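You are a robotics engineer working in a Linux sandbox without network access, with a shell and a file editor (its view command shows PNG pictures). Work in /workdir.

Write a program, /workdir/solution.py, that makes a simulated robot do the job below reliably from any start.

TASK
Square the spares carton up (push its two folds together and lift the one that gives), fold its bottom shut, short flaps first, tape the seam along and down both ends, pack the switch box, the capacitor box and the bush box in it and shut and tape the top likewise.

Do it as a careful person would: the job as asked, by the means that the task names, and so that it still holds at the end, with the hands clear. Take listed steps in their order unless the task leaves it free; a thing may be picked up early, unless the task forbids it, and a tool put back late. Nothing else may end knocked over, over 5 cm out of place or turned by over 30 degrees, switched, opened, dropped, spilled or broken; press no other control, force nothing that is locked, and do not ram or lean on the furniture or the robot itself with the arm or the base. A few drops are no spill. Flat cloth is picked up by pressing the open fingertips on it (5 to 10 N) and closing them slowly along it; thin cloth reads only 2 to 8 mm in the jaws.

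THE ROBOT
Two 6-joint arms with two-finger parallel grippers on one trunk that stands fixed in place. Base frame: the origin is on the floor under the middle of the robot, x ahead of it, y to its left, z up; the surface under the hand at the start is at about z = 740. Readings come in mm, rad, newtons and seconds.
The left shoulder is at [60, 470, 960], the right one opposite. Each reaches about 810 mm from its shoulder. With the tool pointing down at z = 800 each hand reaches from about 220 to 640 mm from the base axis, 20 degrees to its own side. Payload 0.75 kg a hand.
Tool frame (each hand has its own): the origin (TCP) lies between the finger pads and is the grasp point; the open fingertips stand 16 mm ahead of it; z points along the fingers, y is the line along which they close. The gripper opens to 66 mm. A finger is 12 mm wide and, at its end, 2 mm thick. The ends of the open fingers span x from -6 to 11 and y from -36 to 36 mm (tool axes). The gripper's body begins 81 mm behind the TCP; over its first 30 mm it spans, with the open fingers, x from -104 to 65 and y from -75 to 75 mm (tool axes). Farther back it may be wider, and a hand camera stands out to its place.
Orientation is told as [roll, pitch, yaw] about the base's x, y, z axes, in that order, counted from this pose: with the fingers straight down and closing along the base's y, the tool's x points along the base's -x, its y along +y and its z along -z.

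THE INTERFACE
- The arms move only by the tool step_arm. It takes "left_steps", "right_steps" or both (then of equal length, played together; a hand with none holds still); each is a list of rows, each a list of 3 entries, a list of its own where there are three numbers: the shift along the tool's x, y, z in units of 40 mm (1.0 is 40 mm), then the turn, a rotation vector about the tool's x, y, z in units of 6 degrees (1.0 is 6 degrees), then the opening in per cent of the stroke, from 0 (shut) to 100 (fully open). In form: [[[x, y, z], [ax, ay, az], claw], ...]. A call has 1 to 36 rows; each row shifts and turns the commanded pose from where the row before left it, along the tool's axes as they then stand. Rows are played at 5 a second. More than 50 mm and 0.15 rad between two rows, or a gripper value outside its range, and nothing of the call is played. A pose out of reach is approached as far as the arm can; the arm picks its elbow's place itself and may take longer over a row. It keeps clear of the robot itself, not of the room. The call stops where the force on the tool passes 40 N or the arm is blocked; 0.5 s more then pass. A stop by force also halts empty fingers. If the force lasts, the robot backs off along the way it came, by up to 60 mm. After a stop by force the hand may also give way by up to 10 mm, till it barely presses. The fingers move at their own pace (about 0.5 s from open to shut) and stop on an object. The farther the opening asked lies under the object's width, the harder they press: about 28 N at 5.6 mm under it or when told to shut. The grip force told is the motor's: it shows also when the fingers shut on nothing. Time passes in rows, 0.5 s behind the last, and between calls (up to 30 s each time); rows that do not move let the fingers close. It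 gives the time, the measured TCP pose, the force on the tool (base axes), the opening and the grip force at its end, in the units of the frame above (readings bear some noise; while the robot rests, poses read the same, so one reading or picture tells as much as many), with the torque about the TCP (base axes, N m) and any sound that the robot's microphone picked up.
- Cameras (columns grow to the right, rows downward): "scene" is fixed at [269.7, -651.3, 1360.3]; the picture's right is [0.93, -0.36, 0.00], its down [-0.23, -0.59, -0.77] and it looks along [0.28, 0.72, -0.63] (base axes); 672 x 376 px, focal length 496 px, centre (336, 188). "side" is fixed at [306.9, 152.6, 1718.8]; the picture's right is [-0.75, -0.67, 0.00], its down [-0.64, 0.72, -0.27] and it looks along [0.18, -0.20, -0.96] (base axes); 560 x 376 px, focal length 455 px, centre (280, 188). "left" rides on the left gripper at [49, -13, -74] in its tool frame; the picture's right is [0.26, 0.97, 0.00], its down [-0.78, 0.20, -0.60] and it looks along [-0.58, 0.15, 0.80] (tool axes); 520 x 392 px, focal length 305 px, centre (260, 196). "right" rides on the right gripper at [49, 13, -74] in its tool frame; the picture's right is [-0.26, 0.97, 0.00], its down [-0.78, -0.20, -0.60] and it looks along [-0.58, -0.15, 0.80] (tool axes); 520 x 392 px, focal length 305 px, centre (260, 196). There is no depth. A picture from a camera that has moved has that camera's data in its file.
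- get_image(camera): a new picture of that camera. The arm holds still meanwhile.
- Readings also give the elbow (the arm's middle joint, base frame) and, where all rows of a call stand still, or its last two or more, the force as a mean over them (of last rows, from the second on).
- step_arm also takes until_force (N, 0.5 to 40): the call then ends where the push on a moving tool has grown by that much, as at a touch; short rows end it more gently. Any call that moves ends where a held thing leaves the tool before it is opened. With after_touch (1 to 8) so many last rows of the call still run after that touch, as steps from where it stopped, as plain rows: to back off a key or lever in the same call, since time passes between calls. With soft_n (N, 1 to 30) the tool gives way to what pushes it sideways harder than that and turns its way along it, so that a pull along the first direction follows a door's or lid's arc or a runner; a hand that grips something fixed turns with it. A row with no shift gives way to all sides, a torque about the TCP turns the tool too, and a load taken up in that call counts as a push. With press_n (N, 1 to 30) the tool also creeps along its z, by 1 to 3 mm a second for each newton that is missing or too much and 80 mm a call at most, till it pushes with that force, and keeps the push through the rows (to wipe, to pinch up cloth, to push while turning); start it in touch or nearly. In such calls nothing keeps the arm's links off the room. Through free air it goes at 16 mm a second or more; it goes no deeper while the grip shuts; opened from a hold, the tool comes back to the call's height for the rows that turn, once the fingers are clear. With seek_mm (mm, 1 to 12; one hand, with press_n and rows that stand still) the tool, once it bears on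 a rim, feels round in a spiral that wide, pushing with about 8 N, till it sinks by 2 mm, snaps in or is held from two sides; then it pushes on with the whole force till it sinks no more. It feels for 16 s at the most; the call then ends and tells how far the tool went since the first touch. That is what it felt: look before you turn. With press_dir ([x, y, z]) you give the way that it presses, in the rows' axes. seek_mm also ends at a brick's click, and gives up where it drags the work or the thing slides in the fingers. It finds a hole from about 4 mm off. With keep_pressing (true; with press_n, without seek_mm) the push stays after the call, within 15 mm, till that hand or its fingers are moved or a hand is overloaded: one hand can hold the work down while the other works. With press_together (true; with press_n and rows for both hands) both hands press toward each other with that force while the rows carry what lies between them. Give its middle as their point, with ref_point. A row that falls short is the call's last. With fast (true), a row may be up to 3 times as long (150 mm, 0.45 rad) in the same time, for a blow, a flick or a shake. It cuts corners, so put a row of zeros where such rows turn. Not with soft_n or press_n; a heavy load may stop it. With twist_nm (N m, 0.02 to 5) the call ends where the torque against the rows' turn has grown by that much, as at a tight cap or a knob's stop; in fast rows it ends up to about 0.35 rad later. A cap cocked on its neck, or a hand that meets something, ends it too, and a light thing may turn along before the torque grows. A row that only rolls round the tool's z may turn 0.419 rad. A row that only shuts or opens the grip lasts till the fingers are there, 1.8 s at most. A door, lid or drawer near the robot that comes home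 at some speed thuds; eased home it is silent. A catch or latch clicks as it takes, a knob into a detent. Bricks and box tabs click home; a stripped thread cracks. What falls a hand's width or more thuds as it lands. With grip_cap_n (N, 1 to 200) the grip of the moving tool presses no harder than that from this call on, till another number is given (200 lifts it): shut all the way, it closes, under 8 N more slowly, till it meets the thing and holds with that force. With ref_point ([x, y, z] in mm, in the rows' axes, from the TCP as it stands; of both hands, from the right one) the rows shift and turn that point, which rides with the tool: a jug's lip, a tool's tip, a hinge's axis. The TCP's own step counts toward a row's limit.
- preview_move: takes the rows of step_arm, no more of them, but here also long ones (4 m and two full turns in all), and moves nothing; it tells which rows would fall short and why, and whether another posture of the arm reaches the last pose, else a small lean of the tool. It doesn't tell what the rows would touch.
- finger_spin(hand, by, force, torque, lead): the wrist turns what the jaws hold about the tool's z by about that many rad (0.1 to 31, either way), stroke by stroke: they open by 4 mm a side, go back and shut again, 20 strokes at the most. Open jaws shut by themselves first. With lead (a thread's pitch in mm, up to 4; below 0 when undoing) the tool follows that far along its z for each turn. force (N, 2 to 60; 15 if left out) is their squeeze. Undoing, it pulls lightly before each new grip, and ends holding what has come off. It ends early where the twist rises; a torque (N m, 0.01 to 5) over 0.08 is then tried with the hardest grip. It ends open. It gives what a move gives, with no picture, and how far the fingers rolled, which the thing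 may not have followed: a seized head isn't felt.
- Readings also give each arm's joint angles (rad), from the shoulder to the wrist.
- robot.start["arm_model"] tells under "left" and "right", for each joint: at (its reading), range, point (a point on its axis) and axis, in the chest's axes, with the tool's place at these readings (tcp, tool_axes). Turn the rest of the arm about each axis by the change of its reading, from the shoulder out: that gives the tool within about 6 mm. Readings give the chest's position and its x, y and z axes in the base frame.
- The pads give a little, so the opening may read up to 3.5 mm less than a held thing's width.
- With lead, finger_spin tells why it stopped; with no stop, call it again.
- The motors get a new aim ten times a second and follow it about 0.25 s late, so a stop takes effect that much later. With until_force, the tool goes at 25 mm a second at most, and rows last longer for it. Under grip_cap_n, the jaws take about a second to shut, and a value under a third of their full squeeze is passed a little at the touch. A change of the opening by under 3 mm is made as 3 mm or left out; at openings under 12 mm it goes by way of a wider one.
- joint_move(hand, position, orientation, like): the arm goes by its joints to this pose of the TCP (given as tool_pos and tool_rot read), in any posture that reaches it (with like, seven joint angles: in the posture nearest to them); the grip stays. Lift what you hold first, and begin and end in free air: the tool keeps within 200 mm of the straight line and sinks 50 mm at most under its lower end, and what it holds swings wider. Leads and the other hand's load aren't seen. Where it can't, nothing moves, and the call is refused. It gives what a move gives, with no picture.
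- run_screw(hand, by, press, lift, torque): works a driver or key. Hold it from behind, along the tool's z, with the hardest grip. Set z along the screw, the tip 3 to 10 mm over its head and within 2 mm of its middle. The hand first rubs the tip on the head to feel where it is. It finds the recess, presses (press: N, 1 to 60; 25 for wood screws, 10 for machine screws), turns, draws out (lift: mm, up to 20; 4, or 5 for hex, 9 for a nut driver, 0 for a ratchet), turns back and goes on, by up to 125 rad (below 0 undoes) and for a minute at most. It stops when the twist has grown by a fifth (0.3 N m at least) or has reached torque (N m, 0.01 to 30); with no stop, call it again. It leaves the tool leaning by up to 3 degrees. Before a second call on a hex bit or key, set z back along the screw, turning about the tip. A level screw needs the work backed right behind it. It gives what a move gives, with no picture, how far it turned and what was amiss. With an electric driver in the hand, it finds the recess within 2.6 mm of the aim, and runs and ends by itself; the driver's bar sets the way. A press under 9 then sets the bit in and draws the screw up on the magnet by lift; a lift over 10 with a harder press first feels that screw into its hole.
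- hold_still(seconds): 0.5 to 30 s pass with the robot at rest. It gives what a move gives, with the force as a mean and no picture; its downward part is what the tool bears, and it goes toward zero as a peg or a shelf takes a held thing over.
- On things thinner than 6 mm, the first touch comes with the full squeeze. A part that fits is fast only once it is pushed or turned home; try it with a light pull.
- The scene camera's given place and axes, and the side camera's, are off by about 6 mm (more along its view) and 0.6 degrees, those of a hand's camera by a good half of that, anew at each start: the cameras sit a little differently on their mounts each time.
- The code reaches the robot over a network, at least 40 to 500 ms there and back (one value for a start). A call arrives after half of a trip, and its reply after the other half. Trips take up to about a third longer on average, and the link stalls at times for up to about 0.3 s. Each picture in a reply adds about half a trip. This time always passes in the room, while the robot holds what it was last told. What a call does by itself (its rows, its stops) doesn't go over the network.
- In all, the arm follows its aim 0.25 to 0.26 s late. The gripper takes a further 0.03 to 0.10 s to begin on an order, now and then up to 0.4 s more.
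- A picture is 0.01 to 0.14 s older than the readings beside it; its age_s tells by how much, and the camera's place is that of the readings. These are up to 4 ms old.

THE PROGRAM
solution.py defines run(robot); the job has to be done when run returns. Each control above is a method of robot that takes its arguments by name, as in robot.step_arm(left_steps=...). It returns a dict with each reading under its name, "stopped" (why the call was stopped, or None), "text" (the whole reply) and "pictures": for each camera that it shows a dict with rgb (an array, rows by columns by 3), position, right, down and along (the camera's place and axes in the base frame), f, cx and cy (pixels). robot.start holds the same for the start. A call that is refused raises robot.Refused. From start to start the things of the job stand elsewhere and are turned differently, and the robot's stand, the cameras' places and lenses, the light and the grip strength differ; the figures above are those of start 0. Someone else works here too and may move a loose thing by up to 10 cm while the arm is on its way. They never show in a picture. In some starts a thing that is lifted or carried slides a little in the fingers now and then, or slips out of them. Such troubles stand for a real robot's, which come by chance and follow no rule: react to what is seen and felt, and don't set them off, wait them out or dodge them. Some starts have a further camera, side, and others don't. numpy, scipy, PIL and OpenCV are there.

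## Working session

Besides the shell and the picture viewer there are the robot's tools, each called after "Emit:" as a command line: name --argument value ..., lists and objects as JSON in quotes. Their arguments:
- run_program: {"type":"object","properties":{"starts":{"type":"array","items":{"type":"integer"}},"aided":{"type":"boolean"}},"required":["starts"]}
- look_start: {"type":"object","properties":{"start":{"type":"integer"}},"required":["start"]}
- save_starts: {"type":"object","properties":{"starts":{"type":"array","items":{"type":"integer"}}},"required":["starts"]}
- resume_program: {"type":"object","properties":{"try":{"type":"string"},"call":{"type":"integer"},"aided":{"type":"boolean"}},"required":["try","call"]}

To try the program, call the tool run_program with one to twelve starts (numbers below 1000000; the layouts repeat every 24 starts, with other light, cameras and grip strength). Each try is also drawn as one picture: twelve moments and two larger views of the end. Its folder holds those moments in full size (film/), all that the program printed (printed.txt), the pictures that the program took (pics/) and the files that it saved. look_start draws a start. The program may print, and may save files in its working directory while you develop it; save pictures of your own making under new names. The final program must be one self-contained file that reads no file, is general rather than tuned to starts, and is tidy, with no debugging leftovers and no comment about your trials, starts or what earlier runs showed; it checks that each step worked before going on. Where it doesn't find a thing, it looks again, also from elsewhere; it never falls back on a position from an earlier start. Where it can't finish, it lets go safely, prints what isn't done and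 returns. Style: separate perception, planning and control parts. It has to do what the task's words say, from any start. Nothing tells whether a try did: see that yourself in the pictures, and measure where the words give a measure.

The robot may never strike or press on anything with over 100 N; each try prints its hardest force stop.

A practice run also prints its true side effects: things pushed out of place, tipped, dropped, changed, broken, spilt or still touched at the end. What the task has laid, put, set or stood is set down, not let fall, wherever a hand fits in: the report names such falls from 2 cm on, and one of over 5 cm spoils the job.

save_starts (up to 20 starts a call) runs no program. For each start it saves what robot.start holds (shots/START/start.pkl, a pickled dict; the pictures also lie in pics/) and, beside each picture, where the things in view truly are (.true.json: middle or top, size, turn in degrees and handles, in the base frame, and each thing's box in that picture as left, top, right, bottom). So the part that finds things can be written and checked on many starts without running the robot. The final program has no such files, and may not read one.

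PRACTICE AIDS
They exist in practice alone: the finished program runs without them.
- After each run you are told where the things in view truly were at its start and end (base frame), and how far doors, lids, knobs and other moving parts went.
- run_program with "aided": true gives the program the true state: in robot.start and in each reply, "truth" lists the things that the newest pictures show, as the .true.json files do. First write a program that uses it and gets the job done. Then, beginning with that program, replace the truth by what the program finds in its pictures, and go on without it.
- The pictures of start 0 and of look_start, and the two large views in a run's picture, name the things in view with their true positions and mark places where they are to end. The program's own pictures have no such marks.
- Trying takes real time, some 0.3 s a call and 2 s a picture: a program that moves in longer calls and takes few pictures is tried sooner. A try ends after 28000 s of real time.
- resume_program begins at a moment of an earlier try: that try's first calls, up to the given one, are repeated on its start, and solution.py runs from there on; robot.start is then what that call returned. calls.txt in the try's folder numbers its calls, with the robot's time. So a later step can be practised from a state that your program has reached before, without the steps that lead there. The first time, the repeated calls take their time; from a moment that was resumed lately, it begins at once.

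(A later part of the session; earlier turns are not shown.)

```bash
cd /workdir && ls src dev tools && wc -l src/*.py dev/*.py && cat solution.py
```

```text
dev:
__pycache__
aid.py
ba.py
ba2.py
ba3.py
caltest.py
clear.py
dbg.py
design.py
exp.py
flaps.py
geo.py
kin.py
layouts.py
lib.py
lib2.py
scan.py
shape.py
tape.py

src:
p1_base.py
p2_control.py
p3_views.py
p4_flat.py
p5_carton.py
p6_things.py
p7_eyes.py
p8_plans.py
p9_job.py

tools:
crop.py
d.sh
dry.py
fitf.py
fitk.py
last.sh
lg.sh
log.sh
montage.py
rect.py
show.sh
    78 src/p1_base.py
   361 src/p2_control.py
   143 src/p3_views.py
    51 src/p4_flat.py
    54 src/p5_carton.py
    42 src/p6_things.py
    60 src/p7_eyes.py
   184 src/p8_plans.py
   285 src/p9_job.py
    90 dev/aid.py
    33 dev/ba.py
    31 dev/ba2.py
    38 dev/ba3.py
    26 dev/caltest.py
    47 dev/clear.py
   138 dev/dbg.py
    33 dev/design.py
   216 dev/exp.py
    71 dev/flaps.py
    23 dev/geo.py
    28 dev/kin.py
     5 dev/layouts.py
   177 dev/lib.py
   115 dev/lib2.py
    29 dev/scan.py
    17 dev/shape.py
    29 dev/tape.py
  2404 total
import sys; sys.path.insert(0,'/workdir/dev')
from aid import *
def run(robot):
    Aided(robot,'061_start6',28).go()
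```

```bash
cd /workdir && cat src/p1_base.py src/p2_control.py
```

```text
from collections import namedtuple
from functools import cached_property

import cv2
import numpy as np
from scipy import ndimage
from scipy.optimize import least_squares
from scipy.spatial.transform import Rotation

# ---------------------------------------------------------------------------
# Geometry. Millimetres, degrees (joints in radians) and newtons; base frame.
# ---------------------------------------------------------------------------

X, Y, Z = np.eye(3)
SIDES = (("left", 1), ("right", -1))


class Trouble(Exception):
    """A step cannot be carried through."""


class Mishap(Trouble):
    """An attempt was cut short; another one may work."""


class OutOfReach(Mishap):
    """The robot could not take a pose on the way."""


def vec(*values):
    return np.array(values, float)


def unit(v):
    return v / np.linalg.norm(v)


def sin(degrees):
    return np.sin(np.radians(degrees))


def cos(degrees):
    return np.cos(np.radians(degrees))


def tan(degrees):
    return np.tan(np.radians(degrees))


def bearing(v):
    return np.degrees(np.arctan2(v[1], v[0]))


def wrap(degrees, period=360):
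    return (degrees + period / 2) % period - period / 2


def from_rotvec(v):
    return Rotation.from_rotvec(v).as_matrix()


def rotvec(R):
    return Rotation.from_matrix(R).as_rotvec()


def turn(axis, degrees):
    return from_rotvec(unit(axis) * np.radians(degrees))


def angle_between(R1, R2):
    return np.degrees(np.linalg.norm(rotvec(R1.T @ R2)))


def axes(z, x=None, y=None):
    """Axes (as columns) with the given z, and x or y as near as can be to the given one."""
    z = unit(z)
    x = np.cross(y, z) if x is None else x - z * (z @ x)
    return np.column_stack([unit(x), np.cross(z, unit(x)), z])


# ---------------------------------------------------------------------------
# Control: arm model and motion of the two hands.
# ---------------------------------------------------------------------------

Goal = namedtuple("Goal", "p R gap push", defaults=(None, np.zeros(3)))
Goal.__doc__ = "A TCP pose, the opening in mm (None keeps it) and the force the hand exerts there."

FINGERTIP = vec(0, 0, 16)
FULL_GAP = 66.0
CAMERA_PLACE, CAMERA_AIM = vec(49, -13, -74), vec(-0.44, 0.10, 0.89)
WAY_SHARES = np.linspace(0, 1, 21)

Block = namedtuple("Block", "centre axes half")
Load = namedtuple("Load", "balls weight centre contact", defaults=((), 0, np.zeros(3), np.zeros(3)))
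Load.__doc__ = "What a hand carries, in its axes: balls that cover it, its weight, and where it meets the work."


def at_tip(p, R, gap=None, push=np.zeros(3)):
    return Goal(p - R @ FINGERTIP, R, gap, push)


def leaning(side, lean):
    """Fingers down and side by side along x, the hand leaning to its own side with its camera outward."""
    return axes(vec(0, -side * sin(lean), -cos(lean)), x=side * Y)


def block_between(low, high):
    return Block((vec(*low) + high) / 2, np.eye(3), (vec(*high) - low) / 2)


def distance_to(block, points):
    outside = np.abs((points - block.centre) @ block.axes) - block.half
    return np.linalg.norm(np.maximum(outside, 0), axis=-1) + np.minimum(outside.max(axis=-1), 0)


class Arm:
    """Kinematics of one arm, and how far its soft joints give."""

    LIMITS = np.array([[-3.054, 3.054], [-1.815, 1.222], [0.035, 3.107],
                       [-3.054, 3.054], [-1.833, 2.199], [-3.054, 3.054]])
    UPPER, FORE, HAND = vec(59.55, 0, 300), 300.0, 199.7
    STIFFNESS = vec(85, 254, 259, 51, 330, 50)
    FRICTION = vec(4.0, 10.5, 7.0, 3.0, 2.0, 4.0) / 1000
    SAG = vec(0, 2.7, -1.0, 0, 2.0, 0) / 1000

    def __init__(self, side):
        self.shoulder = vec(60, 470 * side, 960)
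        self.sense = -side
        self.offsets = np.zeros(6)

    def chain(self, q):
        """TCP position, tool axes, and a point and the direction of each joint's axis."""
        def about_z(a):
            c, s = np.cos(a), self.sense * np.sin(a)
            return np.array([[c, -s, 0], [s, c, 0], [0, 0, 1]])

        def about_y(a):
            c, s = np.cos(a), np.sin(a)
            return np.array([[c, 0, s], [0, 1, 0], [-s, 0, c]])

        base = about_z(q[0])
        fore = base @ about_y(q[1] + q[2])
        rolled = fore @ about_z(q[3])
        tool = rolled @ about_y(q[4]) @ about_z(q[5])
        elbow = self.shoulder + base @ about_y(q[1]) @ self.UPPER
        wrist = elbow + self.FORE * fore[:, 2]
        points = np.array([self.shoulder, self.shoulder, elbow, wrist, wrist, wrist])
        directions = np.array([self.sense * Z, base[:, 1], base[:, 1], self.sense * fore[:, 2],
                               rolled[:, 1], self.sense * tool[:, 2]])
        return wrist + self.HAND * tool[:, 2], tool, points, directions

    def pose(self, q):
        return self.chain(q)[:2]

    def postures(self, p, R):
        """Both wrist postures for a pose."""
        w = p - self.HAND * R[:, 2] - self.shoulder
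        upper, offset = np.linalg.norm(self.UPPER), np.arctan2(self.UPPER[0], self.UPPER[2])
        bend = np.arccos(np.clip((w @ w - upper ** 2 - self.FORE ** 2) / (2 * upper * self.FORE), -1, 1))
        lift = (np.arctan2(np.hypot(w[0], w[1]), w[2]) - offset
                - np.arctan2(self.FORE * np.sin(bend), upper + self.FORE * np.cos(bend)))
        q = vec(self.sense * np.arctan2(w[1], w[0]), lift, bend + offset, 0, 0, 0)
        M = self.pose(q)[1].T @ R
        return [np.r_[q[:3], self.sense * np.arctan2(k * M[1, 2], k * M[0, 2]),
                      k * np.arccos(np.clip(M[2, 2], -1, 1)),
                      self.sense * np.arctan2(k * M[2, 1], -k * M[2, 0])] for k in (1, -1)]

    def follow(self, start, p, R):
        """Joint angles near `start` for a pose; damped, so a straight wrist is passed smoothly."""
        q, damping = start, 100.0
        for _ in range(4):
            at, tool, points, directions = self.chain(q)
            J = np.vstack([np.cross(directions, at - points).T, 100 * directions.T])
            error = np.r_[p - at, 100 * rotvec(R @ tool.T)]
            step = np.linalg.solve(J.T @ J + damping * np.eye(6), J.T @ error - damping * (q - start))
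            low, high = self.LIMITS.T + self.offsets
            q = np.clip(q + step * min(1, 0.4 / (np.abs(step).max() + 1e-9)), low + 0.03, high - 0.03)
            q[2] = max(q[2], 0.4)
        return q

    def wrist_way(self, start, end):
        """Even steps of the joints; where the wrist has to pass straight, its two rolls pause meanwhile."""
        even = start + (end - start) * WAY_SHARES[:, None]
        if start[4] * end[4] < 0:
            share = np.round(20 * np.clip(start[4] / (start[4] - end[4]), 0.3, 0.7)) / 20
            rolls = np.interp(WAY_SHARES, (0, share - 0.1, share + 0.1, 1), (0, share, share, 1))
            even[:, 3:] = start[3:] + (end - start)[3:] * rolls[:, None]
            even[:, 4] = np.interp(WAY_SHARES, (0, share - 0.1, share + 0.1, 1),
                                   (start[4], 0.33 * np.sign(start[4]), 0.33 * np.sign(end[4]), end[4]))
        return even

    def way(self, start, end, bulge):
        """Joint angles from start to end, with the TCP going straight or along a bow."""
        first, last = self.pose(start)[0], self.pose(end)[0]
        way = []
        for k, even in zip(WAY_SHARES, self.wrist_way(start, end)):
            q, aim = even.copy(), first + (last - first) * k + bulge * (4 * k * (1 - k)) ** 0.7
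            for _ in range(4):
                at, _, points, directions = self.chain(q)
                J = np.cross(directions, at - points)[:3].T
                step = np.linalg.solve(J.T @ J + 900 * np.eye(3), J.T @ (aim - at) - 900 * (q - even)[:3])
                q[:3] = np.clip(q[:3] + np.clip(step, -0.4, 0.4), (-3, -1.75, 0.45), (3, 1.12, 2.98))
            way.append(q)
        return np.array(way)

    def room(self, q):
        """Distance in radians from the joint limits, the stretched elbow and the straight wrist."""
        low, high = self.LIMITS.T + self.offsets
        return min((q - low).min(), (high - q).min(), q[2] - 0.35, abs(q[4]) - 0.12)

    def as_read(self, q):
        """The pose that the robot takes these true joint angles for."""
        return self.pose(q - self.offsets)

    def give(self, q, forces=()):
        """By how much the joints yield to gravity and to forces that the hand exerts at points in its axes."""
        p, tool, points, directions = self.chain(q)
        torque = np.zeros(6)
        for force, point in forces:
            torque -= np.cross(directions, p + tool @ point - points) @ force
        for weight, where, joints in ((3.87, p - 100 * tool[:, 2], 6), (2.7, points[3], 3), (7.5, points[2], 2)):
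            torque[:joints] -= weight * np.cross(directions, where - points)[:joints, 2]
        return torque / 1000 / self.STIFFNESS + self.SAG


class Hand:
    """What one hand was last told, and where it truly is by its last reading."""

    def __init__(self, name, side, reading):
        self.name, self.side, self.arm = name, side, Arm(side)
        self.read(reading)
        self.q, self.push, self.drag = self.joints, np.zeros(3), np.zeros(6)
        self.gap, self.load, self.adrift = FULL_GAP, Load(), False
        self.aim = (self.arm.pose(self.q - self.give(self.q, self.push))[0], np.diag([-1.0, 1, -1]))

    def read(self, reading):
        def value(key):
            return np.array(reading[f"{self.name}_{key}"], float)

        self.read_joints = value("joint angles")[[0, 1, 3, 4, 5, 6]]
        self.joints = self.read_joints + self.arm.offsets
        self.p, self.R = self.arm.pose(self.joints)
        self.force, self.opening = value("contact_force"), float(value("opening"))

    def calibrate(self, offsets):
        self.q = self.q + offsets - self.arm.offsets
        self.arm.offsets = offsets

    def give(self, q, push):
        return self.arm.give(q, [(push, self.load.contact), (self.load.weight * Z, self.load.centre)])

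    def halt(self):
        """After a stop the robot takes its pose of that moment, which isn't told, as its command."""
        self.q, self.push, self.drag = self.joints, -self.force - self.load.weight * Z, np.zeros(6)
        self.aim, self.adrift = self.arm.as_read(self.q - self.give(self.q, self.push)), True

    def settle(self):
        """At rest in free air, a wide miss is the error of the assumed command. Tells if the hand is in place."""
        p, R = self.arm.pose(self.q)
        there = np.linalg.norm(self.p - p) < 14 and np.abs(self.joints - self.q).max() < 0.3
        if self.adrift or not there:
            self.aim, self.adrift = (self.aim[0] + self.p - p, self.R @ R.T @ self.aim[1]), False
            self.q = self.joints
        return there

    def posture(self, goals):
        """The joint angles at the first goal that leave the most room along all of them, with that room."""
        def rated(start):
            q, room = start, min(self.arm.room(start), 0.2)
            for a, b in zip(goals, goals[1:]):
                count = int(rows_between(a, b, 40, 8)) + 1
                for i in range(1, count + 1):
                    goal = blend(a, b, i / count)
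                    q = self.arm.follow(q, goal.p, goal.R)
                    room = min(room, self.arm.room(q) - 0.02 * angle_between(self.arm.pose(q)[1], goal.R))
            return room - 0.004 * np.abs(start - self.q).sum() - 0.02 * (start[4] * self.q[4] < 0), start

        return max(map(rated, self.arm.postures(*goals[0][:2])), key=lambda option: option[0])

    @property
    def goal(self):
        return Goal(*self.arm.pose(self.q), self.gap, self.push)

    @property
    def tip(self):
        return self.p + self.R @ FINGERTIP

    def balls(self, q):
        """Centres and radii of balls that cover the arm, the hand and what it carries."""
        p, R, points, _ = self.arm.chain(q)
        fingers = [(0, s * (self.gap / 2 + 0.6 * r), z, r) for s in (1, -1) for z, r in ((8, 8), (-20, 14), (-55, 22))]
        body = [(0, y, -96, 26) for y in (-55, -18, 18, 55)] + [
            (-85, 0, -111, 38), (-40, 0, -130, 26), (50, -13 * self.side, -82, 22),
            (0, 0, -130, 45), (0, 0, -175, 38), (0, 0, -215, 38)]
        local = np.array(fingers + body + list(self.load.balls))
        links = np.vstack([np.linspace(points[3], points[2], 6), np.linspace(points[2], points[1], 5)[1:3]])
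        return np.vstack([p + local[:, :3] @ R.T, links]), np.r_[local[:, 3], np.full(8, 36)]

    def row(self, q, gap, push):
        """The row that brings the arm to q, leading it by its sag and friction."""
        self.drag = np.clip(self.drag + (q - self.q) / 0.006, -1, 1)
        p, R = self.arm.as_read(q - self.give(q, push) + self.drag * self.arm.FRICTION)
        shift, spin = self.aim[1].T @ (p - self.aim[0]), rotvec(self.aim[1].T @ R)
        shift *= min(1, 49 / (np.linalg.norm(shift) + 1e-9))
        spin *= min(1, 0.148 / (np.linalg.norm(spin) + 1e-9))
        self.aim = (self.aim[0] + self.aim[1] @ shift, self.aim[1] @ from_rotvec(spin))
        self.q, self.gap, self.push = q, gap, push
        return [(shift / 40).tolist(), (np.degrees(spin) / 6).tolist(), float(np.clip(100 * gap / FULL_GAP, 0, 100))]


def blend(a, b, k):
    return Goal(a.p + (b.p - a.p) * k, a.R @ from_rotvec(rotvec(a.R.T @ b.R) * k),
                a.gap if b.gap is None else b.gap, a.push + (b.push - a.push) * k)


def rows_between(a, b, step, spin):
    return max(np.linalg.norm(b.p - a.p) / step, angle_between(a.R, b.R) / spin,
               np.linalg.norm(b.push - a.push) / 5, 1)


def as_paths(paths):
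    """Lists of goals of one length, by hand; a shorter one waits at its end."""
    paths = {name: goals if isinstance(goals, list) else [goals] for name, goals in paths.items()}
    length = max(len(goals) for goals in paths.values())
    return {name: goals + goals[-1:] * (length - len(goals)) for name, goals in paths.items()}


class Control:
    """Moves the hands along paths of goals and takes pictures."""

    def __init__(self, robot):
        self.robot, self.obstacles = robot, list
        self.hands = {name: Hand(name, side, robot.start) for name, side in SIDES}
        self.left, self.right = self.hands["left"], self.hands["right"]
        self.cameras = list(robot.start["pictures"])

    def call(self, control, **arguments):
        reply = getattr(self.robot, control)(**arguments)
        if "left_tool_pos" in reply:
            for hand in self.hands.values():
                hand.read(reply)
        return reply

    def picture(self, camera):
        return self.call("get_image", camera=camera)["pictures"][camera]

    def lift(self, height, step=15):
        self.move({name: Goal(hand.goal.p + height * Z, hand.goal.R) for name, hand in self.hands.items()}, step)

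    def wait(self, seconds):
        self.call("hold_still", seconds=seconds)

    def move(self, paths, step=25, spin=6, rest=1, **options):
        """Straight lines through the goals, at most `step` mm and `spin` degrees a row."""
        paths = as_paths(paths)
        last = {name: self.hands[name].goal for name in paths}
        plan = {name: [(self.hands[name].q,)] for name in paths}
        for goals in zip(*paths.values()):
            count = int(np.ceil(max(rows_between(last[name], goal, step, spin)
                                    for name, goal in zip(paths, goals)) - 0.01))
            for name, goal in zip(paths, goals):
                for i in range(1, count + 1):
                    g = blend(last[name], goal, i / count)
                    plan[name].append((self.hands[name].arm.follow(plan[name][-1][0], g.p, g.R), g.gap, g.push))
                last[name] = g
        self.play({name: states[1:] for name, states in plan.items()}, rest, **options)

    def swing(self, paths, step=40, spin=7.5, rest=1):
        """Through free air to the first goal of each path, in the posture that suits the whole path."""
        paths = as_paths(paths)
        ends = {name: self.hands[name].posture(goals)[1] for name, goals in paths.items()}
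        for _ in range(4):
            ways = self.clearest(ends)
            marks, spent = self.timing(ways, step, spin)
            plan = {}
            for name, way in ways.items():
                gap = self.hands[name].gap if paths[name][0].gap is None else paths[name][0].gap
                states = np.transpose([np.interp(marks, spent, joint) for joint in way.T])
                plan[name] = [(q, gap, np.zeros(3)) for q in states]
            try:
                self.play(plan, rest)
            except OutOfReach:
                step, spin = 0.6 * step, 0.6 * spin
                continue
            if all([self.hands[name].settle() for name in plan]):
                return
        raise Mishap("an arm does not get to its place")

    def timing(self, ways, step, spin):
        """Where the rows fall on the ways, and the ways' points, both counted in rows' worth of motion."""
        effort = np.zeros(len(WAY_SHARES) - 1)
        for name, way in ways.items():
            poses = [Goal(*self.hands[name].arm.pose(q)) for q in way]
            effort = np.max([effort, np.abs(np.diff(way, axis=0)).max(axis=1) / 0.2,
                             [np.linalg.norm(b.p - a.p) / step for a, b in zip(poses, poses[1:])],
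                             [angle_between(a.R, b.R) / spin for a, b in zip(poses, poses[1:])]], axis=0)
        spent = np.r_[0, np.cumsum(effort + 1e-6)]
        return np.linspace(0, spent[-1], int(np.ceil(spent[-1])) + 1)[1:], spent

    def clearest(self, ends):
        """Of several bows to the given joint angles, those that keep best clear of things and of each other."""
        def want(clearance, margin):
            ramp = np.minimum(clearance[0] + 120 * WAY_SHARES, clearance[-1] + 120 * WAY_SHARES[::-1])
            return (np.maximum(np.minimum(ramp, margin) - clearance, 0) ** 2).sum()

        def option(hand, bulge):
            way = hand.arm.way(hand.q, ends[hand.name], bulge) if hand.name in ends else [hand.q] * len(WAY_SHARES)
            balls = [hand.balls(q) for q in way]
            centres, radii = np.array([b[0] for b in balls]), balls[0][1]
            cost = sum(want((distance_to(block, centres) - radii).min(axis=1), 25) for block in self.obstacles())
            return cost + 0.2 * np.linalg.norm(bulge), way, centres, radii

        def joint_cost(pair):
            (cost_a, _, a, radii_a), (cost_b, _, b, radii_b) = pair
            apart = np.linalg.norm(a[:, :, None] - b[:, None], axis=3) - radii_a[:, None] - radii_b
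            return cost_a + cost_b + want(apart.min(axis=(1, 2)), 30)

        options = {name: [] for name in self.hands}
        for bulges in ([(0, 0, 0)], [(0, 0, 60), (0, 0, 120), (0, 70, 50)],
                       [(-70, 0, 100), (0, 0, 180), (-50, 90, 130), (0, 150, 60), (70, 0, 100), (-50, -70, 130)]):
            for name, hand in self.hands.items():
                if name in ends or not options[name]:
                    options[name] += [option(hand, vec(x, hand.side * y, z)) for x, y, z in bulges]
            best = min(((a, b) for a in options["left"] for b in options["right"]), key=joint_cost)
            if joint_cost(best) < 60:
                break
        return {name: chosen[1] for name, chosen in zip(self.hands, best) if name in ends}

    def play(self, plan, rest, **options):
        """Sends joint states as rows."""
        plan = {name: states + states[-1:] * rest for name, states in plan.items()}
        for first in range(0, len(next(iter(plan.values()))), 36):
            steps = {name + "_steps": [self.hands[name].row(*state) for state in states[first:first + 36]]
                     for name, states in plan.items()}
            reply = self.call("step_arm", **steps, **options)
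            if reply["stopped"] or "out of reach" in reply["text"]:
                for name in plan:
                    self.hands[name].halt()
                raise Mishap(reply["stopped"]) if reply["stopped"] else OutOfReach("a pose is out of reach")
```

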